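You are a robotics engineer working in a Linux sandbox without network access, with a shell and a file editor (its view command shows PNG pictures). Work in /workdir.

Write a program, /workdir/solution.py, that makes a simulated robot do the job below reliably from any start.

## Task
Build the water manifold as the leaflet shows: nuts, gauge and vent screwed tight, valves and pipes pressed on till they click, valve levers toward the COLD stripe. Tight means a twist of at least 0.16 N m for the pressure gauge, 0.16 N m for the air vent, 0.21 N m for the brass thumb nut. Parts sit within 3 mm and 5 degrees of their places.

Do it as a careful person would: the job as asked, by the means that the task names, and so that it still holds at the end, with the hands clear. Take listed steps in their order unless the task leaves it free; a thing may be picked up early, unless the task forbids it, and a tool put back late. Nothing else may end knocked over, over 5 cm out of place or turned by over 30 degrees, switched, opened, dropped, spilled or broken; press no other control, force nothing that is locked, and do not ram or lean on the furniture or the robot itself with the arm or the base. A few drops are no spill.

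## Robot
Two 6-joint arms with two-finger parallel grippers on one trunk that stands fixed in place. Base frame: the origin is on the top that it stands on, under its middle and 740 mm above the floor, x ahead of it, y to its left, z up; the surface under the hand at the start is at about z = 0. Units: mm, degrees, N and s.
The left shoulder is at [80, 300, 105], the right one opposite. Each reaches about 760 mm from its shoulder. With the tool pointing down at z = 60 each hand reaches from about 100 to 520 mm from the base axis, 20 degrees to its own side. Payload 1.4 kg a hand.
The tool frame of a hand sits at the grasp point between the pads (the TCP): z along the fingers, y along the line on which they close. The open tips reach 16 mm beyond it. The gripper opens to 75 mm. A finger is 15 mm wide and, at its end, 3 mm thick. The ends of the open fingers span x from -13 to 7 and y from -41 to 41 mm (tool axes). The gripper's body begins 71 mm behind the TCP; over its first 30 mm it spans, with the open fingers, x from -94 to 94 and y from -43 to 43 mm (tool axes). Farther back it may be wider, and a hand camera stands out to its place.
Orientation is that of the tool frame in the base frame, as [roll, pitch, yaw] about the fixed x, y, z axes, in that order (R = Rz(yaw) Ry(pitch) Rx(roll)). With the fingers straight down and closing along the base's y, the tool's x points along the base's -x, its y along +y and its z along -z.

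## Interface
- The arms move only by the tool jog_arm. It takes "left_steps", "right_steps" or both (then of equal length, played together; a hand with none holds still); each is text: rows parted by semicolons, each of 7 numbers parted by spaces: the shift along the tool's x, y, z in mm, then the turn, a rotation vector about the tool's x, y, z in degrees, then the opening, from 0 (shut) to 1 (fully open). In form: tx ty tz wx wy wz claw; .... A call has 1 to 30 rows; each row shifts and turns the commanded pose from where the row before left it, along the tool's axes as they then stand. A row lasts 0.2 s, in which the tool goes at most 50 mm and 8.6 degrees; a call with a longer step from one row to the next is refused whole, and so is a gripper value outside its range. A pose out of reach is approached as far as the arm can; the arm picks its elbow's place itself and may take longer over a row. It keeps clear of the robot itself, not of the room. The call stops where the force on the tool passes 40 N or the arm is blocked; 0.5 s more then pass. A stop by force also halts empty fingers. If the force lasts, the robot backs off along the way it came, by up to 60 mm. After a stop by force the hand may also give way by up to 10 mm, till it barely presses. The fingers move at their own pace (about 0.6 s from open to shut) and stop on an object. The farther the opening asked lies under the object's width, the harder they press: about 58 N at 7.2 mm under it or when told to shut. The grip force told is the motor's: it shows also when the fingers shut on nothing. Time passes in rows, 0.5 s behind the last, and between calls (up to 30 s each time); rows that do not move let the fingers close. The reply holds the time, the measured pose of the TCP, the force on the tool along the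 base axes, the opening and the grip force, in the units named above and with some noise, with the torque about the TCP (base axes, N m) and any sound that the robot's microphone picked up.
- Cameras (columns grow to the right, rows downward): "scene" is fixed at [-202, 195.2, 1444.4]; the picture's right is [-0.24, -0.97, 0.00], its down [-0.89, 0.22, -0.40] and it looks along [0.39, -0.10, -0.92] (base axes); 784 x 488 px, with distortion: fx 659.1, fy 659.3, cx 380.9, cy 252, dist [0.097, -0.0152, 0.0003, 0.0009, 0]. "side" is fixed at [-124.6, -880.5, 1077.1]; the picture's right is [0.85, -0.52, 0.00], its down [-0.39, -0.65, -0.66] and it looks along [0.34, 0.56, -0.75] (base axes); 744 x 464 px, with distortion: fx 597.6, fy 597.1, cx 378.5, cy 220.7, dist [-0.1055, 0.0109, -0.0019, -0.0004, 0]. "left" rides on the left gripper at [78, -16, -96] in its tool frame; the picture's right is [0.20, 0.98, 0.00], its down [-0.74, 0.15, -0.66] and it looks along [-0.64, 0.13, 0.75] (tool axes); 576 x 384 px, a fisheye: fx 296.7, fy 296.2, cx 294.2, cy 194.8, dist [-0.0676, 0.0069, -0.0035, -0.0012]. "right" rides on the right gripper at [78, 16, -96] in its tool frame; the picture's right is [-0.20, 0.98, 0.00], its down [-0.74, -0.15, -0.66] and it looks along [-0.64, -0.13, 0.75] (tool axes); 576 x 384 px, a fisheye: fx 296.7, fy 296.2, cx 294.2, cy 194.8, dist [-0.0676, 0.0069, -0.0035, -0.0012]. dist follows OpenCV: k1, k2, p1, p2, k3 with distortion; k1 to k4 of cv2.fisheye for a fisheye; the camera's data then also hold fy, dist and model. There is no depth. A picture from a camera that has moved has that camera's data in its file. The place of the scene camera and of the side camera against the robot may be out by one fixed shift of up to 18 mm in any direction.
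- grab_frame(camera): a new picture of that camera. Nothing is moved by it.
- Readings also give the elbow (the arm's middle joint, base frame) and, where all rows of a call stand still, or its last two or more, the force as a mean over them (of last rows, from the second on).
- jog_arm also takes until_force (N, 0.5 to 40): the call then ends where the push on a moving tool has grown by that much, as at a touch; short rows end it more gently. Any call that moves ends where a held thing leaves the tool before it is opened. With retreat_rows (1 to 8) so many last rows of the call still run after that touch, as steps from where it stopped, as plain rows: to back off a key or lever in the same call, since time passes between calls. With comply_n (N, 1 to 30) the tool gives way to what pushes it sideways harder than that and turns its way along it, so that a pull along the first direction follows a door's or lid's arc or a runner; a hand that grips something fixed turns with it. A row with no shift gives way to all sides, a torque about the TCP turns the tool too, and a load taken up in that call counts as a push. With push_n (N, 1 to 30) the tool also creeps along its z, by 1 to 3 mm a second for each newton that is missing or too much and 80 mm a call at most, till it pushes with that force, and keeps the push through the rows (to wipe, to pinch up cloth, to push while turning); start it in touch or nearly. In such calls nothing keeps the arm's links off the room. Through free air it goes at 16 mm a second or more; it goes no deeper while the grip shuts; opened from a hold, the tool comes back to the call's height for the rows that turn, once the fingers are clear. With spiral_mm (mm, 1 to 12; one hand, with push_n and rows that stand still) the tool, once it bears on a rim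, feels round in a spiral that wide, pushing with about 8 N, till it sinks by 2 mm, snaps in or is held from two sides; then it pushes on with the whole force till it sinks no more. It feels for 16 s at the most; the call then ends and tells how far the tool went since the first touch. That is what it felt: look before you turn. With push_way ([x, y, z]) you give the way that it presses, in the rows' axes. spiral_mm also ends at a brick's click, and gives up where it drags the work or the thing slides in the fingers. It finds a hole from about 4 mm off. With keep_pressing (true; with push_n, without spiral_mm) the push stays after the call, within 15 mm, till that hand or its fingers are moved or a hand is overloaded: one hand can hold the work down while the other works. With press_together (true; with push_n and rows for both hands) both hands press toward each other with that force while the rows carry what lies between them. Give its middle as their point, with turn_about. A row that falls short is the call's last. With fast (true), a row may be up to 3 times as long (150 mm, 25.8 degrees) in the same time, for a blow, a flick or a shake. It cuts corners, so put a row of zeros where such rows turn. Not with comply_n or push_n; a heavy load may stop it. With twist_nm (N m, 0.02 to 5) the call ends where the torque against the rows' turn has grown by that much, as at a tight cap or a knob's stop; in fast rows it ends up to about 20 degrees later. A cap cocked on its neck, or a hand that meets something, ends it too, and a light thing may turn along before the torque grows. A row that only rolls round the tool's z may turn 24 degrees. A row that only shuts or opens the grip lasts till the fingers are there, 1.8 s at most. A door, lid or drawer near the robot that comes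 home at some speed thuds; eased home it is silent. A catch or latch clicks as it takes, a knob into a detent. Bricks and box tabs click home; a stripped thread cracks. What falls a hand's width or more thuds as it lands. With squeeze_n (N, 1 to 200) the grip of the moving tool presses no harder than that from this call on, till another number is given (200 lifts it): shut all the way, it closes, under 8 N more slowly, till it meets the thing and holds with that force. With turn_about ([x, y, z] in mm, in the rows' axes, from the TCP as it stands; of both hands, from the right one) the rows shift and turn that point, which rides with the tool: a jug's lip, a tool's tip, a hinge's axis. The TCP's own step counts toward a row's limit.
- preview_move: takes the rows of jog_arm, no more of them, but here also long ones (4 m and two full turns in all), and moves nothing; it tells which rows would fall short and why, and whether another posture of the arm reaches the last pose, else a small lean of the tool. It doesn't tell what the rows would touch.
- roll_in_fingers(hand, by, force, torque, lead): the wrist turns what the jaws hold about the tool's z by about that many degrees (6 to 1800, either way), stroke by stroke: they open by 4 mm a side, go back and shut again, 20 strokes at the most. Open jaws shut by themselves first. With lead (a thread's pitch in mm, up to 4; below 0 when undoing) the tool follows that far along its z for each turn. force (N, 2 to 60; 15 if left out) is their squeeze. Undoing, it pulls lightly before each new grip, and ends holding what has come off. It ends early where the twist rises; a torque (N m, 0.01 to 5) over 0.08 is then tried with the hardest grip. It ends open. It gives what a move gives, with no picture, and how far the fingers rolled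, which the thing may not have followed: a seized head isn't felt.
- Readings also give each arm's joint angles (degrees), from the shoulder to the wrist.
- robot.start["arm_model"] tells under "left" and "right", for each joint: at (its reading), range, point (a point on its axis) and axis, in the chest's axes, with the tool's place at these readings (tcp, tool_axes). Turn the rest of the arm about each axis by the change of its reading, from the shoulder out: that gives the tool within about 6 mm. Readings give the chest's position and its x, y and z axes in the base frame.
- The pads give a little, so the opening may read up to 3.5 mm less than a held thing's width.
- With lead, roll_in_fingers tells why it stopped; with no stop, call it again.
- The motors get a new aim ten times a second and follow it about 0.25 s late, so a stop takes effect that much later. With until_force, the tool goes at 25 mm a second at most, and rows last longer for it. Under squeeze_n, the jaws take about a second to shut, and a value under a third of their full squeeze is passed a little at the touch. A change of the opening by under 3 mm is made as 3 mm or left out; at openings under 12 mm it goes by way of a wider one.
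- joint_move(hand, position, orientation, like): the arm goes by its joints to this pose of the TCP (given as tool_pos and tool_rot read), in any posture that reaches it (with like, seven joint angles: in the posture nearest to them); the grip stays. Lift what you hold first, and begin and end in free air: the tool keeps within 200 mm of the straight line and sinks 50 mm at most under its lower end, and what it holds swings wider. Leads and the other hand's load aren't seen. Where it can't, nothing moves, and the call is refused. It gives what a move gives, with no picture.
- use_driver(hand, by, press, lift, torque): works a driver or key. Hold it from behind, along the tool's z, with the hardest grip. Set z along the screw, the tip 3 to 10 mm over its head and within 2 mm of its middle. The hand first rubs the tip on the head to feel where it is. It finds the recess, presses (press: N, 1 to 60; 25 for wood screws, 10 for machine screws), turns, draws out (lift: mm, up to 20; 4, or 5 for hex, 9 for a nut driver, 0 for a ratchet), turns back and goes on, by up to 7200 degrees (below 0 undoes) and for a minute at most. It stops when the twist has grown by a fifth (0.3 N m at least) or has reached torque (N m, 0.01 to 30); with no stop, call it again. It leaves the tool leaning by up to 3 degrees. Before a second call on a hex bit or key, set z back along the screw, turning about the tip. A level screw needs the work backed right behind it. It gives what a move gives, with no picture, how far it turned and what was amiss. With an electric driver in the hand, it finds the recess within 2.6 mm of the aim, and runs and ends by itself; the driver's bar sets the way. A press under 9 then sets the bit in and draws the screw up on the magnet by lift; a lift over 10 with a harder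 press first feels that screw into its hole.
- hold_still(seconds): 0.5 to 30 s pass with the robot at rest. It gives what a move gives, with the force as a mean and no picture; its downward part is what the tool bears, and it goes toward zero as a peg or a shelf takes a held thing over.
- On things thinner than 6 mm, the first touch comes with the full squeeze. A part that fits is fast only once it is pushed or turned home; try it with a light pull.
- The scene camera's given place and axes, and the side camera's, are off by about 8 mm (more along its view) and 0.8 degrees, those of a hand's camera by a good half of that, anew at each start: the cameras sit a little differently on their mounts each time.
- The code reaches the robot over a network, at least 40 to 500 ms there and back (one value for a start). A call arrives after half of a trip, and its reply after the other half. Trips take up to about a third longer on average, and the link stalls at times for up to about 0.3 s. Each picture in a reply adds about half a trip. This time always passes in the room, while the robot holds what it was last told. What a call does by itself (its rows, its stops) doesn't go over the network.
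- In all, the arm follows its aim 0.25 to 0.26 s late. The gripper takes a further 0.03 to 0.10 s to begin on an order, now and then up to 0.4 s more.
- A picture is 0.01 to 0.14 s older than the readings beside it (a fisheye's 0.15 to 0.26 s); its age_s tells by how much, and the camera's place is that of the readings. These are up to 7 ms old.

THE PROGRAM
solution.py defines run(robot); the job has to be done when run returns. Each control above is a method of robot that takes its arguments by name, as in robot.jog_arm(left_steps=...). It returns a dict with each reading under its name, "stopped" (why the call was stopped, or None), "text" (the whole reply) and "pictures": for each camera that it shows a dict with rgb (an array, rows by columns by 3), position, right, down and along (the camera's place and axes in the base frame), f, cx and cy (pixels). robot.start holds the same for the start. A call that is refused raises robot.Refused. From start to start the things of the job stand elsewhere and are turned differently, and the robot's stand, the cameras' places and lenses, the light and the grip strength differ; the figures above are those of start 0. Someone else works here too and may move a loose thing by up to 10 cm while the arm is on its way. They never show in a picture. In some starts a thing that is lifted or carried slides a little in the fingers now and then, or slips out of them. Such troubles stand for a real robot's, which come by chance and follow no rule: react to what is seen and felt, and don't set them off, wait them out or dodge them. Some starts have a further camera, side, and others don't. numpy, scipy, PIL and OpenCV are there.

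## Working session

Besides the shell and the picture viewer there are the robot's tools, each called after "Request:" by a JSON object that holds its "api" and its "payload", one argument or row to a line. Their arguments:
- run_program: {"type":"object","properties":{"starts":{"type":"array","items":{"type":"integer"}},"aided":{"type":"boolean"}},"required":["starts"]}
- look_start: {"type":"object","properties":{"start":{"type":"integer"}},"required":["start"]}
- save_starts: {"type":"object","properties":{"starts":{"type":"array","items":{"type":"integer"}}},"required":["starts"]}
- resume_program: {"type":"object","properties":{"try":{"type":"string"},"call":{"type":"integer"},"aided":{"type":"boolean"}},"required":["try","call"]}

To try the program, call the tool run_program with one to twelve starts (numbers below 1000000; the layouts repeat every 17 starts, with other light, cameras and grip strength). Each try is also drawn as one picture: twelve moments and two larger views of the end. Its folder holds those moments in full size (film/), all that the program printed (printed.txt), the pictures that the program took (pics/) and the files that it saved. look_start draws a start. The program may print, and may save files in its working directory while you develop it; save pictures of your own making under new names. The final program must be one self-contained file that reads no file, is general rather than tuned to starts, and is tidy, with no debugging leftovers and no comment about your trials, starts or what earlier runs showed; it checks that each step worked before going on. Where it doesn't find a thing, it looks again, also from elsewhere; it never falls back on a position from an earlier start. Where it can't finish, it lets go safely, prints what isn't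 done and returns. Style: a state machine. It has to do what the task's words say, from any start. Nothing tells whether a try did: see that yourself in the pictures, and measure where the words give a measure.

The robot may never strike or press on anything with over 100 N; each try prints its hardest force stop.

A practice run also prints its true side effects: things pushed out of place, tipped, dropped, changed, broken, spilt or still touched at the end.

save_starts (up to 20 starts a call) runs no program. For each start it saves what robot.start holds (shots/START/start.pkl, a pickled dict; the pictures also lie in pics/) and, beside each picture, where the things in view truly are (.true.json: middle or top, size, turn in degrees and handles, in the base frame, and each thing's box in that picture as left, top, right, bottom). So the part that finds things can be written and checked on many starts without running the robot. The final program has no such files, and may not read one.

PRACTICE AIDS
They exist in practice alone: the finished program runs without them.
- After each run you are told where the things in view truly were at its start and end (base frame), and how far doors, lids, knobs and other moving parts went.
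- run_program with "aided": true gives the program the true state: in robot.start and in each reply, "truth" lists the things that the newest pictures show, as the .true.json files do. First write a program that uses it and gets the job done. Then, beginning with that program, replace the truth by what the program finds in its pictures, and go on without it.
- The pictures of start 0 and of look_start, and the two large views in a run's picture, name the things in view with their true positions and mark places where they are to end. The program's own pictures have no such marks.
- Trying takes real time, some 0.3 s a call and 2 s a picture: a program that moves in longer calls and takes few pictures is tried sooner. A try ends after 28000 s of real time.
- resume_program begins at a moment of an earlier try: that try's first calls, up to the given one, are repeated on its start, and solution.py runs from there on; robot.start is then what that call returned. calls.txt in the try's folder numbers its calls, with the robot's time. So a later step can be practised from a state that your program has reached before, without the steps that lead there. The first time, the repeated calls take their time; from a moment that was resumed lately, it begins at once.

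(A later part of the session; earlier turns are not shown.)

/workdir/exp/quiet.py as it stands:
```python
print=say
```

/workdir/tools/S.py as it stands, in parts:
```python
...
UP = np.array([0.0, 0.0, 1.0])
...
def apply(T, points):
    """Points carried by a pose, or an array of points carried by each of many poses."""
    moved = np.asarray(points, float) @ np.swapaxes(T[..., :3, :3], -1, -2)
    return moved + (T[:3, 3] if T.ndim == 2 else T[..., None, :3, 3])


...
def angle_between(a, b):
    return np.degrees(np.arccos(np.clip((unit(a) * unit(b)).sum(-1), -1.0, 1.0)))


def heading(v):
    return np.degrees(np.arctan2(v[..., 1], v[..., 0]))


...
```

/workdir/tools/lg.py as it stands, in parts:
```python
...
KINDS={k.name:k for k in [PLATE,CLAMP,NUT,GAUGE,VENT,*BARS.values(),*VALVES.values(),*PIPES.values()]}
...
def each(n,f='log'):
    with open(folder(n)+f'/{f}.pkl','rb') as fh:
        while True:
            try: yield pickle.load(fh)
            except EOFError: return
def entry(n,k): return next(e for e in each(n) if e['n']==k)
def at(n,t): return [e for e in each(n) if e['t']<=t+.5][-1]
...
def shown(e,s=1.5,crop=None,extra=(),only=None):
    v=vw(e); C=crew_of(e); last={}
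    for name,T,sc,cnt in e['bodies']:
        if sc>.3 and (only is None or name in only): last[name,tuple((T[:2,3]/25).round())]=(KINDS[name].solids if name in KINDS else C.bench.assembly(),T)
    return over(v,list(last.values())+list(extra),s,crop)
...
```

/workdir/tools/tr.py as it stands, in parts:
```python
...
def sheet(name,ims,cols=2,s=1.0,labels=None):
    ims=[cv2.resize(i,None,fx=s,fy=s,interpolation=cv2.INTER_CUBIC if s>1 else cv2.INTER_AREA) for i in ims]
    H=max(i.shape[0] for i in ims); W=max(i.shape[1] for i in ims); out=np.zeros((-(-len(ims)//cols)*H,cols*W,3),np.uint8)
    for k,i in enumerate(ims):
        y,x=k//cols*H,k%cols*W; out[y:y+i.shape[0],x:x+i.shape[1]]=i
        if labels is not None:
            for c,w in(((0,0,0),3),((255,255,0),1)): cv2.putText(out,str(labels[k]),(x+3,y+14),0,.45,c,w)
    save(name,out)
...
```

```bash
cd /workdir && cat src/11_joints.py; cat src/06_hand.py
```

```text
# ------------------------------------------------------------------------- making the joints

OFFSETS = grid(*[np.arange(-6, 6.1, 0.5)] * 2)
PRESSES, THUMB_PRESSES = (22.0, 29.0, 36.0), (26.0, 34.0, 50.0)
LONGEST_STROKE, TRIAL_STROKE, RUNNING_TWIST, ALIGN_LOSS = 205.0, 56.0, 0.3, 2.5


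class Groping:
    """Where a hole may lie about the place at which it was seen, given where a part has not gone in."""

    def __init__(self, play, sight):
        along = OFFSETS @ unit(sight[:2])
        spread = (along / 1.5) ** 2 + (norm(OFFSETS) ** 2 - along ** 2) / 1.1 ** 2
        self.play, self.chances = play, (1 + spread / 4) ** -3.0

    def best(self):
        return OFFSETS[(sigmoid((self.play - norm(OFFSETS[:, None] - OFFSETS)) / 0.45) @ self.chances).argmax()]

    def missed(self, offset):
        self.chances *= 1 - 0.85 * sigmoid((self.play - norm(OFFSETS - offset)) / 0.35)


class Fitter(Crew):
    """A crew that can bring parts onto their seats and make them fast."""

    def sight_seat(self, view, step):
        """A step's seat as a close view has it, which is what counts for the hand that took the view."""
        bench = self.bench
        found = fit(view, bench.assembly([step]), bench.plate, belief(bench.plate, (3, 3, 1.5), (0.3, 0.3, 0.8)),
                    [part.body for part in bench.loose], (12, 7, 4, 2, 2))
        if found.score < 0.36:
            if not self.plate_confirmed:
                raise Astray("the plate is not where it was")
            return bench.plate @ step.seat
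        bench.plate = levelled(bench.plate @ twist(0.4 * untwist(inv(bench.plate) @ found.pose)))
        if step.carrier is None:
            return found.pose @ step.seat
        kind, carrier = step.carrier.kind, found.pose @ step.carrier.seat
        prior = belief(carrier, (0.5, 0.5, 0.15), (0.1, 0.1, 2.0 if kind.radius < 50 else 0.15))
        rest = [(bench.assembly([step, step.carrier]), found.pose)]
        refined = fit(view, kind.solids, carrier, prior, rest, (5, 3, 2))
        return (refined.pose if refined.score > 0.4 else carrier) @ inv(step.carrier.seat) @ step.seat

    def see_placed(self, step):
        """What the busy hand's camera makes of a placed part."""
        view = self.look(self.busy)
        pose = self.sight_seat(view, step) @ shift(z=step.rise)
        prior = belief(pose, (1.5, 1.5, 3.0), (1.0, 1.0, 4.0))
        found = fit(view, step.kind.solids, pose, prior, self.bench.bodies([step]), (8, 5, 3, 2))
        return Sighting(Evidence(view), step.kind, found), untwist(inv(pose) @ found.pose)

    def foot(self, seat):
        """Where the held part's foot is, from its seat along the world's axes."""
        return (self.hold.pose - seat)[:3, 3]

    def peck(self, joint, seat, groping):
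        """Tries once to lower the held part onto its seat. Returns the seat as felt, or None."""
        hand, offset = self.hold.hand, groping.best()
        tool = shift(*offset) @ self.hold.tool_for(seat)
        hand.settle(shift(z=joint.entry + 3) @ tool, 1.2)
        hand.glide(shift(z=joint.probe) @ tool, 3.5)
        foot = self.foot(seat)
        groping.missed(foot[:2])
        if foot[2] < joint.caught and norm(foot[:2] - offset) < joint.play + 4:
            return shift(*foot[:2]) @ seat
        self.back_off(joint, tool)
        return None

    def back_off(self, joint, tool):
        self.hold.hand.glide(leaned(self.hold.hand.arm, shift(z=joint.entry + 8) @ tool), 6)

    def lay(self, step, seat):
        """Lowers a part that is in its guides all the way. Tells whether it stays on its seat."""
        self.hold.hand.glide(shift(z=-2) @ self.hold.tool_for(seat @ shift(step.joint.bias)), 5)
        step.fast = self.foot(seat)[2] < 8
        return step.fast

    def bear_down(self, hand, point, forces, slipped):
        """Presses harder and harder at a point of the tool until something clicks, and tells whether it did."""
        clicks, last = hand.clicks, 4.0
        for force in forces:
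            stopped = hand.exert(-UP * np.linspace(last, force, 5)[1:, None], point)
            last = force
            if stopped or hand.clicks > clicks or slipped():
                break
        if not stopped:
            hand.exert(-UP * np.linspace(last, 0, 3)[1:, None], point)
        return hand.clicks > clicks

    def press(self, step, seat):
        """Presses the held part home, or leaves that to the fingertips if the hand leans too much for it.

        A valve that slides all the way and does not click is upside down.
        """
        hold, hand, clicks = self.hold, self.hold.hand, self.hold.hand.clicks
        hand.glide(shift(z=1) @ hold.tool_for(seat), 4)
        step.fast, slack = hand.clicks > clicks, self.foot(seat)[2] < 3.5 and not step.kind.round
        if step.fast or tilt_of(hand.tool) > 26:
            return True
        point = apply(hold.grasp, step.kind.middle * UP)
        step.fast = self.bear_down(hand, point, PRESSES, lambda: self.foot(seat)[2] < -11)
        if slack and not step.fast:
            self.back_off(step.joint, hold.tool_for(seat))
            hold.grasp = hold.grasp @ step.kind.over
            hold.part.turn_by(step.kind.over)
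            raise Setback(f"the {step.kind.name} is upside down")
        return True

    def face_thread(self, step):
        """Turns the held part's frame to where the longest first stroke begins."""
        hold, seat = self.hold, self.bench.plate @ step.seat @ shift(z=step.rise)
        start, span = longest_arc(self.terrain(hold.hand), seat, inv(hold.grasp), hold.width,
                                  top_of(step.kind, seat), step.joint.entry + 6 - step.rise)
        hold.grasp, hold.span = hold.grasp @ turn("z", -start), np.clip(span, 10, LONGEST_STROKE)

    def screw_on(self, step, seat):
        """Gives the held part its first turn, and tells by a light pull whether the thread has taken it."""
        hold, hand = self.hold, self.hold.hand
        turns = np.linspace(0, hold.span, int(hold.span / 8) + 2)
        hand.sweep(hold.tool_for(shift(z=step.rise) @ seat @ turn("z", -turns)), 3.0)
        before = hand.tool
        if hold.span > 140:
            hand.glide(leaned(hand.arm, shift(z=6.5) @ before), 3)
            if hand.tool[2, 3] - before[2, 3] > 3.8:
                hand.glide(leaned(hand.arm, shift(z=step.joint.entry + 8 - step.rise) @ before), 6)
                raise Setback(f"the thread has not taken the {step.kind.name}")
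        step.turned = hold.span
        return True

    def face_step(self, hand, step, above, opening):
        """Goes above a placed part with empty fingers, and returns its seat as seen from there."""
        self.go_above(hand, above, opening)
        seat = self.sight_seat(self.look(hand), step)
        hand.opening = opening
        return seat

    def come_over(self, step, holds, width, height, opening=None, extra_costs=0.0):
        """Brings empty fingers to a height over the best of some holds on a placed part. Returns hand and pose."""
        tools = self.bench.plate @ step.seat @ holds
        terrains = [self.terrain(hand, [step]) for hand in self.hands]
        costs = np.array([pose_costs(terrain, lifted(tools, GRIP_SLACK), width, 0.0, height) + extra_costs
                          + 3 * (hand is not self.busy) for hand, terrain in zip(self.hands, terrains)])
        if costs.min() >= NEVER:
            raise Setback(f"no finger gets to the {step.kind.name}")
        k, best = np.unravel_index(costs.argmin(), costs.shape)
        if opening is None:
            opening = widest_opening(terrains[k], tools[best], width)
        tool = self.face_step(self.hands[k], step, shift(z=height) @ tools[best], opening) @ holds[best]
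        self.hands[k].settle(shift(z=height) @ tool, 1.5)
        return self.hands[k], tool

    def thumb(self, step):
        """Presses a placed part home from above with the fingertips, which stay apart over a valve's bore."""
        yaw, tilt = grid(range(0, 360, 15), (0, 8, 16, 24, 32)).T
        holds = shift(z=step.kind.top) @ turn("z", yaw) @ turn("y", 180 - tilt) @ shift(*-FINGERTIP)
        height, opening = step.joint.entry + 4, 0 if step.kind.round else 14
        hand, tool = self.come_over(step, holds, opening, height, opening, tilt / 6)
        clicks = hand.clicks
        hand.glide(tool, 4)
        step.fast = hand.clicks > clicks or self.bear_down(hand, FINGERTIP, THUMB_PRESSES, lambda: False)
        hand.set_opening(0)
        hand.glide(shift(z=height) @ tool, 8, rest=True)
        hand.set_opening(opening_for(30, WIDE_GAP))

    def align(self, step, yaw):
        """Turns a valve on its stub until its lever points straight at the cold stripe."""
        kind, height = step.kind, 34.0
        holds = kind.grips[(kind.widths == kind.widths[0]) & (tilt_of(kind.grips) < 21)]
        hand, tool = self.come_over(step, turn("z", yaw) @ holds, kind.widths[0], height)
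        opening = hand.opening
        try:
            if not hand.glide(tool):
                hand.set_opening(0)
                start, centre = hand.tool, apply(hand.tool, (-1.0, 0.0, 4.0))
                hand.sweep(np.array([turned_about(centre, -angle * UP) @ start
                                     for angle in np.linspace(0, yaw + np.sign(yaw) * ALIGN_LOSS, 6)]))
        finally:
            self.withdraw(hand, opening, shift(z=height) @ tool)

    def best_strokes(self, step):
        """The hand and the hold that turn a placed part the farthest at a stroke, and that arc."""
        kind, options = step.kind, []
        seat = self.bench.plate @ step.seat @ shift(z=GRIP_SLACK)
        for hand in self.hands:
            terrain = self.terrain(hand, [step])
            for hold, width in zip(kind.grips, kind.widths):
                if tilt_of(hold) < 21:
                    start, span = longest_arc(terrain, seat, hold, width, top_of(kind, seat) + step.rise, step.rise)
                    span = min(span, LONGEST_STROKE)
                    merit = span - 3 * tilt_of(hold) + 10 * (hand is self.busy)
                    options += [(merit, hand, turn("z", start) @ hold, width, span)] * bool(span >= 30)
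        if not options:
            raise Setback(f"no hand can turn the {kind.name}")
        return max(options, key=lambda option: option[0])[1:]

    def screw_down(self, step):
        """Runs a placed part down its thread, stroke by stroke, until it withstands the twist time and again.

        The reckoned torque is noisy, so a stall counts for less while the thread has not had its full turns.
        Fingers that go on for long after those are slipping on a tight part.
        """
        hand, hold, width, span = self.best_strokes(step)
        terrain, joint = self.terrain(hand, [step]), step.joint

        def tools(seat, turns):
            return shift(z=step.rise) @ seat @ turn("z", -turns) @ hold

        def above(tool):
            return hovering(hand.arm, tool, top_of(step.kind, seat) + step.rise)

        seat, stalls = self.bench.plate @ step.seat, 0
        opening = min(widest_opening(terrain, lifted(tool, GRIP_SLACK), width)
                      for tool in tools(seat, np.linspace(0, span, 24)))
        seat = seen = self.face_step(hand, step, above(tools(seat, 0.0)), opening)
        hand.settle(above(tools(seat, 0.0)), 1.8)
        try:
            hand.glide(tools(seat, 0.0))
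            for _ in range(int(max(joint.degrees - step.turned, 0) / span) + 26):
                arc = min(span, joint.degrees - 25 - step.turned)
                trial = stalls > 0 or arc < 30
                angles = np.linspace(0, min(span, TRIAL_STROKE), 28) if trial else np.linspace(0, arc, int(arc / 8) + 2)
                twist_nm = joint.twist if trial else RUNNING_TWIST
                reached, stalled = self.stroke(hand, tools(seat, angles), twist_nm, trial)
                if abs(hand.width - width) > 5:
                    raise Setback(f"the {step.kind.name} is not between the fingers")
                step.turned, stalls = step.turned + reached, (stalls + 1) * stalled
                beyond, drift = step.turned - joint.degrees, (hand.tool @ inv(hold) - seat)[:2, 3]
                step.fast = beyond > 420 or beyond > -25 and stalls >= 4 or beyond > -400 and stalls >= 8
                if step.fast:
                    break
                if not stalled and norm(drift) < 4:
                    seat = shift(*np.clip((seat - seen)[:2, 3] + 0.35 * drift, -4, 4)) @ seen
                hand.opening = opening
                hand.sweep(tools(seat, np.r_[np.linspace(max(reached, 8), 6, int(reached / 15) + 2), 2, 0]), fast=True)
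        finally:
            self.withdraw(hand, opening, above(hand.tool))

    @staticmethod
    def stroke(hand, tools, twist_nm, with_care):
        """Shuts the fingers and turns them through poses. Returns how far they got, and whether they stalled."""
        hand.opening = 0
        if with_care:
            hand.set_opening(0)
        stopped = hand.sweep(tools, 2.0, twist_nm=twist_nm) or ""
        first, middle, now = (heading(T[:3, 1]) for T in (tools[0], tools[len(tools) // 2], hand.tool))
        return max(wrap(first - middle) + wrap(middle - now), 0), "torque" in stopped or "twist" in stopped


# ------------------------------------------------------------------------------------- hands

FULL_OPENING = 75
FRICTION_LEAD = np.array([0.25, 0.49, 0.52, 0.38, 0.36, 0.39])
DOWNWARD = np.array([1.0, 1.0, 1.0, -1.0, 1.0, 1.0])
STIFFNESS = np.radians([80.0, 80.0, 80.0, 10.0, 10.0, 10.0])
MOST_DROOP = np.array([0.8, 1.4, 1.8, 1.8, 1.2, 1.0])
RUN_UP = np.array([6.0, 4.0, 2.7, 1.3, 0.5, 0.0])


class Setback(Exception):
    """A step did not come off; the state machine looks again and starts that part anew."""


class Astray(Setback):
    """The plate is not where it was."""


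class Hand:
    """One arm with its gripper and camera."""

    def __init__(self, robot, name):
        self.robot, self.name, self.side = robot, name, SIDE[name]
        self.arm, self.opening, self.slack = Arm(self.side), FULL_OPENING, 0.0
        self.reply, self.rested, self.clicks, self.calibrated = robot.start, True, 0, False
        self.aim, self.adrift = self.read_pose(), False
        self.q = inverse(self.side, self.aim)
        self.carry(0.0, np.zeros(3))
        picture = robot.start["pictures"][name]
        self.mount, self.tone = inv(self.aim) @ given_pose(picture), wood_tone([picture["rgb"]])
        self.lens = View(picture, self.mount, self.tone)
        self.blind = self.lens.mask([(gripper_solids(FULL_OPENING), np.eye(4))], 6).astype(np.uint8)

    def reading(self, what):
        return self.reply[f"{self.name}_{what}"]

    def read_pose(self):
        T = shift(*self.reading("tool_pos"))
        T[:3, :3] = Rotation.from_euler("xyz", self.reading("tool_rot"), degrees=True).as_matrix()
        return T

    @property
    def tool(self):
        return self.arm.tool(self.q, self.slack)

    @property
    def width(self):
        return float(self.reading("grip_width"))

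    def carry(self, weight, centre):
        """Allows from now on for a weight that hangs at a point of the tool."""
        self.weight, self.centre, self.droop, self.strain = weight, centre, np.zeros(6), np.zeros(6)

    def strain_for(self, q, force, point):
        """How far the soft joints' aims must lie beyond them to exert a force at a point of the tool."""
        return jacobian(self.side, q + self.arm.zeros, point)[:, :3] @ force / STIFFNESS

    def allowance(self, q):
        return self.droop + self.strain_for(q, UP * self.weight, self.centre)

    def note(self, reply):
        self.reply = reply
        q = inverse(self.side, self.read_pose())
        moved, self.q = q - self.q, q
        self.slack = float(np.clip(self.slack - moved[0] / Arm.PLAY[0], -1, 1))
        heard = reply["text"].partition("heard:")[2].partition("\n")[0]
        self.clicks += "snap" in heard or "click" in heard

    def rows(self, poses):
        """The text that takes the commanded pose through these read poses."""
        steps = [np.r_[untwist(inv(A) @ B), self.opening / FULL_OPENING]
                 for A, B in itertools.pairwise([self.aim, *poses])]
        return "; ".join(" ".join(f"{value:.4f}" for value in step) for step in steps)

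    def play(self, poses, rest=False, **options):
        """Runs through read poses, and tells why that stopped early, if it did."""
        poses, self.rested = np.array([*poses, *[poses[-1]] * 2 * rest]), False
        for some in (poses[first:first + 30] for first in range(0, len(poses), 30)):
            steps = {f"{self.name}_steps": self.rows(some)}
            try:
                if self.huddled(some) and "fall short" in self.robot.preview_move(**steps)["text"]:
                    self.arm.wariness += 4
                    raise Setback(f"the {self.name} arm would meet the robot")
                reply = self.robot.jog_arm(**steps, **options)
            except self.robot.Refused as refusal:
                raise Setback(f"a move of the {self.name} arm was refused") from refusal
            self.aim = some[-1]
            self.note(reply)
            if reply["stopped"]:
                self.aim, self.strain, self.adrift = self.read_pose(), np.zeros(6), False
                return reply["stopped"]
            if "out of reach" in reply["text"]:
                self.anchor()
                return "it is out of reach"
        self.rested = rest
        return None

    def huddled(self, poses):
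        """Whether the tool moves close to the robot's own body."""
        places = poses[:, :3, 3]
        near = min(norm(places - shoulder(self.side)).min(), norm(places[:, :2] - MAST).min() + 50) < 230
        return near and max(gap(self.aim, poses[-1])) > 3

    def anchor(self):
        """Makes sure of the commanded pose again, which the robot has changed on its own."""
        self.aim, self.strain, self.adrift = self.read_pose(), np.zeros(6), True
        with contextlib.suppress(self.robot.Refused):
            self.note(self.robot.joint_move(hand=self.name, position=self.reading("tool_pos"),
                                            orientation=self.reading("tool_rot"), like=self.reading("joint angles")))
            self.adrift = False

    def set_opening(self, opening):
        self.opening = opening
        self.play([self.aim])

    def paced(self, q, speeds):
        """Read poses along a close-set joint path, one a row, at speeds in mm a row."""
        T = forward(self.side, q)
        step = inv(T[:-1]) @ T[1:]
        turns = np.degrees(Rotation.from_matrix(step[:, :3, :3]).magnitude())
        along = np.r_[0, np.cumsum(np.maximum(norm(step[:, :3, 3]), 4.6 * turns) + 1e-6)]
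        limits = np.broadcast_to(speeds, len(q)).astype(float)
        limits[[0, -1]] = 10.0
        speeds = np.sqrt((limits ** 2 + 36 * np.abs(along[:, None] - along)).min(1))
        rows = np.r_[0, np.cumsum(np.diff(along) / speeds[1:])]
        marks = np.linspace(0, rows[-1], int(rows[-1]) + 2)[1:]
        return list(forward(self.side, np.stack([np.interp(marks, rows, joint) for joint in q.T], 1)))

    def follow(self, waypoints, roomy, speed=80.0):
        """Moves along a joint path, at that speed where the given test finds room and slowly elsewhere."""
        goal = waypoints[-1]
        way = np.sign(goal - next((q for q in waypoints[::-1] if travel_cost(q, goal) > 1), goal))
        q = close_set([inverse(self.side, self.aim), *waypoints[1:-1],
                       goal + way * FRICTION_LEAD + self.allowance(goal)])
        self.strain = np.zeros(6)
        stopped = self.play(self.paced(q, np.where(roomy(q), speed, 24.0)), rest=True, fast=True)
        distance, angle = gap(forward(self.side, self.q), forward(self.side, goal))
        if not stopped and (self.adrift or distance > 20 or angle > 6):
            self.anchor()
        if stopped or distance > 20 or angle > 6:
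            raise Setback(f"the {self.name} arm did not get there: {stopped or 'it fell short'}")

    def joints_for(self, goal, slack):
        wanted = self.arm.exact(goal, slack)
        if self.arm.room(wanted) < 0:
            raise Setback(f"the {self.name} arm does not reach")
        return wanted

    def steer(self, aims, **options):
        """Runs through joint aims, one a row, with rows put in between where they lie too far apart."""
        aims = np.clip(aims, LIMITS[:, 0] + 0.3, LIMITS[:, 1] - 0.3)
        rows, before = [], inverse(self.side, self.aim)
        for q in aims:
            distance, angle = gap(forward(self.side, before), forward(self.side, q))
            count = int(max(distance / 42, angle / 8.2) / (2.5 if options.get("fast") else 1)) + 1
            rows += list(np.linspace(before, q, count + 1)[1:])
            before = q
        return self.play(list(forward(self.side, np.array(rows))), **options)

    def glide(self, goal, mm=8.0, **options):
        """Takes the tool straight to a world pose, so many mm a row, and tells why it stopped early."""
        wanted = self.joints_for(goal, self.slack)
        change, held = wanted - self.q, inverse(self.side, self.aim) - self.strain
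        lead, still = np.sign(change) * FRICTION_LEAD + self.allowance(wanted), self.q + self.allowance(wanted)
        moving, self.strain = np.abs(change) > 0.25, np.zeros(6)
        held = np.clip(held, still - FRICTION_LEAD, still + FRICTION_LEAD)
        start, end = (forward(self.side, np.where(moving, q + lead, held)) for q in (self.q, wanted))
        move = untwist(inv(start) @ end)
        count = int(max(norm(move[:3]) / mm, norm(move[3:]) / 4)) + 1
        poses = np.array([start @ twist(move * k / count) for k in range(1, count + 1)])
        return self.steer(inverse(self.side, poses), **options)

    def exert(self, forces, point, **options):
        """Bears on what the tool touches with these forces, one a row, without turning."""
        base = inverse(self.side, self.aim) - self.strain
        strains = np.array([self.strain_for(self.q, force, point) for force in forces])
        self.strain = strains[-1]
        return self.steer(base + strains, **options)

    def relax(self):
        """Lets the joints' aims come to where the joints are, so that nothing springs on opening."""
        self.strain = np.zeros(6)
        self.steer(np.linspace(inverse(self.side, self.aim), self.q, 3)[1:])

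    def sweep(self, tools, push=0.0, **options):
        """Lets the fingers come to their opening, then runs through world poses, pushing down."""
        q = np.array([self.joints_for(T, 0.0) for T in tools])
        aims = q + np.sign(np.gradient(q, axis=0)) * FRICTION_LEAD + self.droop
        aims += [self.strain_for(posture, -UP * push, np.zeros(3)) for posture in q]
        self.strain = np.zeros(6)
        return self.steer([inverse(self.side, self.aim), *aims[1:], q[-1] + self.droop], **options)

    def settle(self, goal, within):
        """Comes to a pose with a slow run-up of all joints, which friction upsets least."""
        wanted = self.joints_for(goal, -1.0)
        for _ in range(2):
            path = wanted + self.allowance(wanted) + DOWNWARD * FRICTION_LEAD * (1 - RUN_UP[:, None])
            path = np.clip(path, LIMITS[:, 0] + 0.3, LIMITS[:, 1] - 0.3)
            lead_in = self.paced(close_set([inverse(self.side, self.aim), path[0]]), 30.0)
            if self.play(lead_in + list(forward(self.side, path))):
                raise Setback(f"the {self.name} hand met something")
            miss = self.tool[:3, 3] - goal[:3, 3]
            if norm(miss * [1, 1, 0.4]) < within:
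                return
            learnt = np.array([0.3, 0.6, 0.6, 0.6, 0.4, 0.4]) * (wanted - self.q)
            self.droop = np.clip(self.droop + learnt, -MOST_DROOP, MOST_DROOP)
        if norm(miss[:2]) > 5:
            self.droop = np.zeros(6)
            self.anchor()
            raise Setback(f"the {self.name} hand does not come to rest where it should")

    def picture(self):
        if not self.rested:
            self.play([self.aim])
        return self.robot.grab_frame(camera=self.name)["pictures"][self.name]

    def view_of(self, picture, q, slack):
        tool = self.arm.tool(q, slack)
        view = View(picture, tool @ self.mount, self.tone)
        view.cover = [(gripper_solids(round(self.width)), tool), *arm_bodies(self.side, q)[:2]]
        return view

    def coverage(self, q, points):
        """For each of many postures, how well the camera makes out parts at these points."""
        cameras = self.arm.frames(q)[-1] @ self.mount
        uv = self.lens.pixel(apply(inv(cameras), points))
        shows = self.lens.inside(uv, 20) & (sample(self.blind, uv) == 0)
        return shows * sight_value(cameras[:, None, :3, 3], points)

    def find_mount(self, pictures):
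        """Places the camera on the hand by the open fingers, which stand still in its pictures."""
        self.tone = wood_tone([p["rgb"] for p in pictures])
        steady = np.mean([p["rgb"] for p in pictures], 0).astype(np.uint8)
        view = View({**pictures[0], "rgb": steady}, self.mount, self.tone)
        light = np.log(steady[..., 1] + 4.0)
        dark = sigmoid((np.percentile(light[200:300, 120:460], 30) + 0.3 - light) / 0.08)
        view.set_colours(np.eye(7)[WOOD] * (1 - dark[..., None]) + np.eye(7)[BLACK] * dark[..., None])
        fingers = fit(view, gripper_solids(FULL_OPENING), np.eye(4), belief(np.eye(4), 4, 0.5),
                      reaches=(20, 12, 8, 5, 3, 2, 2))
        if fingers.score > 0.6:
            self.mount = inv(fingers.pose) @ self.mount
        return fingers.score > 0.6


class Calibration:
    """A Kalman filter over the errors of both arms and the plate's place, fed with plate views."""

    def __init__(self, hands, plate):
        self.hands = hands
        self.state = np.r_[Arm.USUAL, Arm.USUAL, plate[:2, 3], heading(plate[:3, 0])]
        self.covariance = np.diag(np.r_[Arm.SPREAD, Arm.SPREAD, 50, 50, 10] ** 2)

    @staticmethod
    def plate_of(state):
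        return shift(*state[24:26]) @ turn("z", state[26])

    @property
    def plate(self):
        return self.plate_of(self.state)

    def loosen(self, mm, degrees, plate=None):
        """Allows for the plate having been moved."""
        self.covariance[24:, 24:] += np.diag([mm, mm, degrees]) ** 2
        if plate is not None:
            self.state[24:] = np.r_[plate[:2, 3], heading(plate[:3, 0])]

    def update(self, hand, q, slack, view, found):
        first = 12 * self.hands.index(hand)
        used = np.r_[first:first + 12, 24:27]
        measured = inv(view.pose) @ found.pose

        def miss(state):
            camera = Arm(hand.side, state[first:first + 12]).tool(q, slack) @ hand.mount
            return untwist(inv(self.plate_of(state)) @ camera @ measured)

        lever = np.eye(6)
        lever[:3, 3:] = np.radians(np.cross(inv(measured)[:3, 3], np.eye(3)).T)
        noise = (np.linalg.inv(found.information + np.eye(6) * 1e-4)
                 + lever @ np.diag([0.45] * 3 + [0.13] * 3) ** 2 @ lever.T)
        state, steps = self.state, np.eye(27)
        for _ in range(3):
            error, J = miss(state), np.zeros((6, 27))
            J[:, used] = np.stack([(miss(state + 0.01 * steps[k]) - error) * 100 for k in used], 1)
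            spread = J @ self.covariance @ J.T + noise
            surprise = error + J @ (self.state - state)
            if surprise @ np.linalg.solve(spread, surprise) > 40:
                self.loosen(3, 1)
                spread = J @ self.covariance @ J.T + noise
            gain = self.covariance @ J.T @ np.linalg.inv(spread)
            state = self.state - gain @ surprise
        if surprise @ np.linalg.solve(spread, surprise) > 100:
            return False
        self.state, self.covariance = state, self.covariance - gain @ spread @ gain.T
        for k, each in enumerate(self.hands):
            each.arm = Arm(each.side, state[12 * k:12 * k + 12])
        return True


def sight_value(eye, points):
    """How well parts at these points of the table can be made out from a camera's place."""
    distance = norm(points - eye)
    return np.clip((eye[..., 2] / distance - 0.45) / 0.3, 0, 1) * np.clip((620 - distance) / 220, 0, 1)


def viewpoints(arm, target, distance):
    """Postures whose camera sees a point between the fingertips, and how steeply each looks down."""
    yaw, tilt, way = grid(range(-180, 180, 15), (0, 12, 24, 36, 50, 65), range(-90, 91, 30)).T
    outward = heading(np.asarray(target) - shoulder(arm.side))
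    T = turn("z", outward + way) @ turn("y", 180 - tilt) @ turn("z", yaw)
    sight = T[:, :3, :3] @ unit([-0.43, 0.1 * arm.side, 0.9])
    T[:, :3, 3] = target - sight * distance - T[:, :3, :3] @ [78, -16 * arm.side, -96]
    return arm.solve(T), angle_between(sight, -UP)
```

```bash
cd /workdir/tools && cat t61.py; for a in "016_start89 176 184" "016_start89 258 266" "016_start89 358 366"; do echo == $a; python t61.py $a; done; python - <<'E'
from lg import *
for R,ts in (('016_start89',(176,258,290,356,380,398,414)),('016_start86',(201,207,214,226,236,247,260,391,402,408,422,430))):
    for t in ts:
        e=at(R,t)
        print(R,t,e['n'],[(x['name'][:8],x['centre'],x['yaw'],x['tilt'],x['foot_top_z']) for x in e['truth'] if 'clamp' in x['name'] or ('blue banded' in x['name'] and t<200)],[(k,apply(T,KINDS[k].middle).round(1),round(heading(T[:3,0])),round(angle_between(T[:3,2],UP))) for k,T,q,h in e['loose'] if k=='clamp' and q>.3 or k=='blue bar'])
E
```

```text
from lg import *
n,t0,t1=sys.argv[1],float(sys.argv[2]),float(sys.argv[3])
np.set_printoptions(precision=1,suppress=True,linewidth=200)
for e in each(n,'trace'):
    if t0<=e['t']<=t1:
        side=SIDE[e['hand']]; qa=inverse(side,e['aim']); T=forward(side,e['q'])
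        d=e['aim'][:3,3]-T[:3,3]; rv=Rotation.from_matrix(e['aim'][:3,:3]@T[:3,:3].T).as_rotvec(degrees=True)
        ja=np.array(e['r']['joint angles'])
        print(round(e['t'],1),e['hand'][0],e['by'][-1],'q',e['q'],'dq',qa-e['q'],'d',d,'rot',rv,'ja-q',ja[[0,1,3,4,5,6]]-e['q'],e['stopped'] or '')
== 016_start89 176 184
176.3 l settle q [-17.5  55.4  37.3  70.5  92.3   0.7] dq [ 0.3  2.4 -2.8  1.2  0.3  0.3] d [ 2.6 -1.2 -7.9] rot [-0.1  0.9  0.1] ja-q [ 0.   0.  -0.1  0.1 -0.1 -0.1] 
178.7 l settle q [-17.3  57.2  34.8  71.9  92.5   0.9] dq [ 0.1  1.7 -2.1  0.8  0.1  0.1] d [ 2.   0.4 -5.5] rot [-0.   0.5  0. ] ja-q [-0.   0.   0.1 -0.  -0.1  0. ] 
180.7 l glide q [-17.3  55.2  46.5  61.2  92.4   0.7] dq [ 0.1  0.6  0.7 -0.7  0.2 -0.6] d [-1.2  0.2 -8.3] rot [ 0.1  0.8 -0.6] ja-q [-0.   0.  -0.1  0.1 -0.   0. ] 
181.8 l relax q [-17.3  55.4  46.4  61.5  92.4   0.6] dq [ 0.  -0.2  0.1 -0.3  0.   0. ] d [ 1.1 -0.1  1.6] rot [ 0.1 -0.4  0. ] ja-q [ 0.  -0.  -0.1 -0.   0.   0.1] 
182.6 l set_opening q [-17.3  55.3  46.6  61.4  92.4   0.6] dq [ 0.  -0.1 -0.1 -0.1  0.   0. ] d [ 1.  -0.1  1.4] rot [ 0.1 -0.3  0. ] ja-q [ 0.   0.1 -0.3  0.1  0.   0.1] 
== 016_start89 258 266
259.0 l settle q [-65.2  -4.9 131.1  57.8  91.5  48.4] dq [ 0.3  0.7 -0.2 -0.1  0.6  0.6] d [-0.   1.1 -1.8] rot [-0.1  0.7  0.2] ja-q [ 0.1 -0.   0.   0.1  0.   0.1] 
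261.2 l settle q [-65.1  -4.5 130.3  58.2  91.6  48.8] dq [ 0.2  0.5  0.1 -0.3  0.5  0.2] d [-0.6  0.2 -2.3] rot [-0.   0.6 -0.1] ja-q [-0.  -0.1  0.  -0.  -0.  -0. ] 
262.7 l glide q [-65.2  -3.3 132.1  55.4  91.7  48.6] dq [ 0.3  1.2  1.1 -2.1  0.5 -0.4] d [-0.5 -0.  -9. ] rot [ 0.   0.5 -0.8] ja-q [ 0.1  0.   0.  -0.   0.   0.1] 
263.9 l relax q [-65.3  -3.5 132.1  55.6  91.6  48.7] dq [ 0.2  0.1 -0.  -0.2  0.1 -0. ] d [ 0.5  0.3 -0.5] rot [ 0.1  0.  -0.2] ja-q [ 0.  -0.   0.  -0.1  0.   0. ] 
264.7 l set_opening q [-65.2  -3.5 132.1  55.5  91.6  48.7] dq [ 0.   0.1 -0.  -0.1  0.  -0.1] d [ 0.2  0.3 -0.4] rot [-0.   0.  -0.1] ja-q [-0.   0.1 -0.  -0.  -0.  -0. ] 
== 016_start89 358 366
358.4 l settle q [-58.8 -11.4 135.6  54.5 100.   54.7] dq [ 0.5  0.7 -0.4 -0.2  0.6  0.3] d [ 1.1  1.9 -0.7] rot [ 0.2  0.6 -0.2] ja-q [-0.1 -0.   0.   0.  -0.1 -0. ] 
360.7 l settle q [-58.2 -11.3 134.6  55.  100.2  55.3] dq [-0.1  0.8  0.  -0.5  0.4 -0.3] d [-1.   1.7 -2.7] rot [-0.1  0.6 -0.2] ja-q [-0.  0.  0.  0. -0. -0.] 
362.1 l glide q [-58.6 -10.5 137.   51.6 100.3  54.6] dq [-0.3  1.8  0.7 -2.   0.4 -0.5] d [-1.3  2.1 -8.4] rot [-0.3  0.6 -0.2] ja-q [-0.  -0.  -0.1  0.  -0.1 -0. ] 
363.3 l relax q [-58.5 -10.7 137.   51.6 100.2  54.6] dq [-0.   0.2 -0.1 -0.   0.1  0. ] d [-0.3  0.3 -0.5] rot [-0.1  0.2  0. ] ja-q [ 0.   0.  -0.   0.1  0.   0.1] 
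364.2 l set_opening q [-58.5 -10.7 137.   51.6 100.2  54.6] dq [-0.   0.2 -0.1 -0.   0.1  0. ] d [-0.3  0.3 -0.5] rot [-0.1  0.2  0. ] ja-q [ 0.   0.  -0.   0.1  0.   0.1] 
365.8 l glide q [-58.9 -11.6 135.3  54.4 100.2  54.6] dq [-0.3 -0.  -1.2  0.7  0.1 -0. ] d [1.2 4.1 4.9] rot [ 0.5 -0.2  0.3] ja-q [ 0.1  0.  -0.   0.1 -0.   0.1] 
016_start89 176 24 [('blue ban', [580.0, 478.0, 27.0], 20.0, 0, [0.0, 54.0]), ('clamp ba', [159.0, 475.0, 6.0], -155.0, 0, [0.0, 12.0]), ('clamp ba', [293.0, 613.0, 6.0], -70.0, 0, [0.0, 12.0])] [('blue bar', array([580.1, 479.2,  28.2]), 20, 0), ('clamp', array([293.4, 613.2,   5.9]), 111, 0), ('clamp', array([161.2, 464.3,  11.1]), -57, 90)]
016_start89 258 33 [('clamp ba', [159.0, 475.0, 6.0], -155.0, 0, [0.0, 12.0]), ('clamp ba', [293.0, 613.0, 6.0], -70.0, 0, [0.0, 12.0])] [('clamp', array([292.9, 615.2,   6.4]), 111, 0), ('clamp', array([159.9, 476.4,   6.5]), -154, 0)]
016_start89 290 37 [('clamp ba', [159.0, 475.0, 6.0], -155.0, 0, [0.0, 12.0]), ('clamp ba', [293.0, 613.0, 6.0], -70.0, 0, [0.0, 12.0])] [('clamp', array([293. , 616. ,   5.9]), 111, 0), ('clamp', array([160. , 476.6,   7.2]), -154, 0)]
016_start89 356 43 [('clamp ba', [159.0, 475.0, 6.0], -155.0, 0, [0.0, 12.0]), ('clamp ba', [328.0, 231.0, 48.0], -88.0, 0, [42.0, 54.0])] [('clamp', array([158. , 476.7,   7.2]), -154, 0)]
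016_start89 380 45 [('clamp ba', [159.0, 475.0, 6.0], -155.0, 0, [0.0, 12.0]), ('clamp ba', [328.0, 231.0, 48.0], -88.0, 0, [42.0, 54.0])] [('clamp', array([159.5, 475.7,   6.1]), 26, 0)]
016_start89 398 47 [('clamp ba', [159.0, 475.0, 6.0], -155.0, 0, [0.0, 12.0]), ('clamp ba', [328.0, 231.0, 48.0], -88.0, 0, [42.0, 54.0])] [('clamp', array([159.8, 475.6,   6.5]), 26, 0)]
016_start89 414 49 [('clamp ba', [159.0, 475.0, 6.0], -155.0, 0, [0.0, 12.0]), ('clamp ba', [328.0, 231.0, 48.0], -88.0, 0, [42.0, 54.0])] [('clamp', array([160.3, 476. ,   7.3]), 26, 0)]
016_start86 201 29 [('clamp ba', [422.0, 560.0, 17.0], 136.0, 33, [0.0, 34.0]), ('clamp ba', [297.0, 223.0, 48.0], -88.0, 0, [42.0, 54.0])] [('clamp', array([419.8, 559.9,  22.1]), 131, 11), ('clamp', array([424.2, 573.6,  10.8]), 127, 9)]
016_start86 207 30 [('clamp ba', [422.0, 560.0, 17.0], 136.0, 33, [0.0, 34.0]), ('clamp ba', [297.0, 223.0, 48.0], -88.0, 0, [42.0, 54.0])] [('clamp', array([419.8, 559.9,  22.1]), 131, 11), ('clamp', array([424.2, 573.6,  10.8]), 127, 9)]
016_start86 214 31 [('clamp ba', [422.0, 560.0, 17.0], 136.0, 33, [0.0, 34.0]), ('clamp ba', [297.0, 223.0, 48.0], -88.0, 0, [42.0, 54.0])] [('clamp', array([421.9, 560.7,  18. ]), 132, 8), ('clamp', array([424.2, 573.6,  10.8]), 127, 9)]
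016_start86 226 32 [('clamp ba', [421.0, 566.0, 17.0], -87.0, 97, [0.0, 34.0]), ('clamp ba', [297.0, 223.0, 48.0], -88.0, 0, [42.0, 54.0])] [('clamp', array([424.2, 573.6,  10.8]), 127, 9)]
016_start86 236 33 [('clamp ba', [421.0, 566.0, 17.0], -87.0, 97, [0.0, 34.0]), ('clamp ba', [297.0, 223.0, 48.0], -88.0, 0, [42.0, 54.0])] [('clamp', array([422.4, 566.8,  18.6]), 128, 13)]
016_start86 247 34 [('clamp ba', [424.0, 566.0, 17.0], -87.0, 95, [0.0, 34.0]), ('clamp ba', [297.0, 223.0, 48.0], -88.0, 0, [42.0, 54.0])] []
016_start86 260 36 [('clamp ba', [424.0, 566.0, 17.0], -87.0, 95, [0.0, 34.0]), ('clamp ba', [297.0, 223.0, 48.0], -88.0, 0, [42.0, 54.0])] []
016_start86 391 61 [('clamp ba', [424.0, 566.0, 17.0], -87.0, 95, [0.0, 34.0]), ('clamp ba', [297.0, 223.0, 48.0], -88.0, 0, [42.0, 54.0])] [('clamp', array([429. , 573.7,   5.9]), 141, 0)]
016_start86 402 62 [('clamp ba', [424.0, 566.0, 17.0], -87.0, 95, [0.0, 34.0]), ('clamp ba', [297.0, 223.0, 48.0], -88.0, 0, [42.0, 54.0])] [('clamp', array([429. , 573.7,   5.9]), 141, 0)]
016_start86 408 63 [('clamp ba', [424.0, 566.0, 17.0], -87.0, 95, [0.0, 34.0]), ('clamp ba', [297.0, 223.0, 48.0], -88.0, 0, [42.0, 54.0])] [('clamp', array([421.3, 575.8,   5.9]), 139, 0)]
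016_start86 422 64 [('clamp ba', [418.0, 572.0, 16.0], -87.0, 95, [0.0, 33.0]), ('clamp ba', [297.0, 223.0, 48.0], -88.0, 0, [42.0, 54.0])] []
016_start86 430 65 [('clamp ba', [418.0, 572.0, 16.0], -87.0, 95, [0.0, 33.0]), ('clamp ba', [297.0, 223.0, 48.0], -88.0, 0, [42.0, 54.0])] [('clamp', array([421.5, 571.5,  12.8]), 131, 81)]
```

```bash
cd /workdir/tools && python - <<'E'
from lg import *
R='016_start89'
ims=[shown(entry(R,k),1.2) for k in (33,34,43,49)]
sheet('a',ims,2,labels=[33,34,43,49])
e=entry(R,33)
print([(x['name'],x['centre'],x['yaw'],x['tilt']) for x in e['truth']])
for t in each(R,'trace'):
    if 258<t['t']<266 or 358<t['t']<366 or 176<t['t']<184 or 408<t['t']<421: print(round(t['t'],1),t['by'][-1],t['tool'][:3,3],t['tool'][:3,2],t['opening'],t['r']['wrist_force'],t['r']['grip_width'])
E
```

```text
[('manifold backplate', [330.0, 104.0, 34.0], -89.0, 0), ('red banded manifold bar', [367.0, 96.0, 41.0], -89.0, 0), ('blue banded manifold bar', [293.0, 93.0, 41.0], -89.0, 0), ('clamp bar', [159.0, 475.0, 6.0], -155.0, 0), ('clamp bar', [293.0, 613.0, 6.0], -70.0, 0), ('brass thumb nut', [526.0, 241.0, 7.0], 172.0, 0), ('brass thumb nut', [470.0, 249.0, 7.0], -98.0, 0), ('pressure gauge', [164.0, -387.0, 18.0], -160.0, 0), ('air vent', [393.0, -399.0, 15.0], 96.0, 90), ('red shutoff valve', [518.0, 149.0, 11.0], -33.0, 90), ('red shutoff valve', [104.0, 37.0, 11.0], 101.0, 90), ('red shutoff valve', [512.0, 48.0, 11.0], 33.0, 90), ('blue shutoff valve', [225.0, -147.0, 11.0], 99.0, 90), ('blue shutoff valve', [143.0, -199.0, 11.0], 117.0, 90), ('blue shutoff valve', [170.0, -275.0, 11.0], 62.0, 90), ('red pipe tail', [439.0, -145.0, 48.0], -90.0, 0)]
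176.3 settle [545.31 466.86  66.88] [ 0.32  0.12 -0.94] 45 [2.8, 0.9, 1.5] 44.8
178.7 settle [546.91 465.44  62.51] [ 0.31  0.12 -0.94] 45 [-2.3, -0.1, 0.6] 44.8
180.7 glide [550.71 466.58  28.52] [ 0.33  0.12 -0.94] 45 [4.2, 1.3, 2.1] 44.8
181.8 relax [549.78 466.26  26.83] [ 0.32  0.12 -0.94] 45 [-6.7, -1.8, -1.5] 44.8
182.6 set_opening [549.86 466.29  27.05] [ 0.32  0.12 -0.94] 45 [-5.0, -1.7, -0.7] 44.8
259.0 settle [159.34 472.78  35.45] [ 0.   -0.01 -1.  ] 42 [0.2, 0.9, 1.1] 41.8
261.2 settle [160.44 475.27  37.16] [ 0. -0. -1.] 42 [-1.7, 0.6, 1.5] 41.8
262.7 glide [160.2  474.82  25.78] [ 0.   -0.01 -1.  ] 42 [-1.0, 2.3, 9.4] 41.5
263.9 relax [160.15 474.22  26.27] [ 0.   -0.01 -1.  ] 42 [0.9, 3.2, 0.5] 41.8
264.7 set_opening [160.07 474.48  26.18] [ 0.   -0.01 -1.  ] 42 [1.3, 1.4, 1.9] 41.8
358.4 settle [158.39 469.91  34.36] [-0.08  0.15 -0.99] 42 [-1.9, 0.1, 2.2] 42.0
360.7 settle [161.72 472.03  38.19] [-0.07  0.16 -0.98] 42 [-1.2, 1.2, 1.4] 42.0
362.1 glide [160.6  471.64  25.76] [-0.07  0.16 -0.98] 42 [0.0, -1.6, 10.4] 41.8
363.3 relax [160.81 471.36  26.31] [-0.07  0.16 -0.98] 42 [1.3, 2.1, 2.1] 42.0
364.2 set_opening [160.81 471.36  26.31] [-0.07  0.16 -0.98] 42 [1.5, 1.9, 2.5] 42.0
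365.8 glide [159.38 471.31  35.98] [-0.07  0.16 -0.98] 42 [0.4, -0.6, -1.6] 42.0
408.7 follow [137.05 492.66  80.88] [ 0.35 -0.21 -0.91] 75 [0.7, 0.0, 0.3] 75.0
414.0 follow [180.7  450.04  59.01] [-0.01  0.17 -0.99] 75 [-1.6, 0.3, 2.6] 75.0
416.5 settle [171.96 447.89  37.36] [-0.07  0.14 -0.99] 42 [0.3, 1.0, 1.7] 42.0
417.9 glide [169.83 448.    18.51] [-0.07  0.14 -0.99] 42 [0.7, -0.8, 5.2] 42.0
419.5 set_opening [171.64 449.78  18.34] [-0.07  0.14 -0.99] 0 [1.6, 1.1, 4.6] 21.2
```

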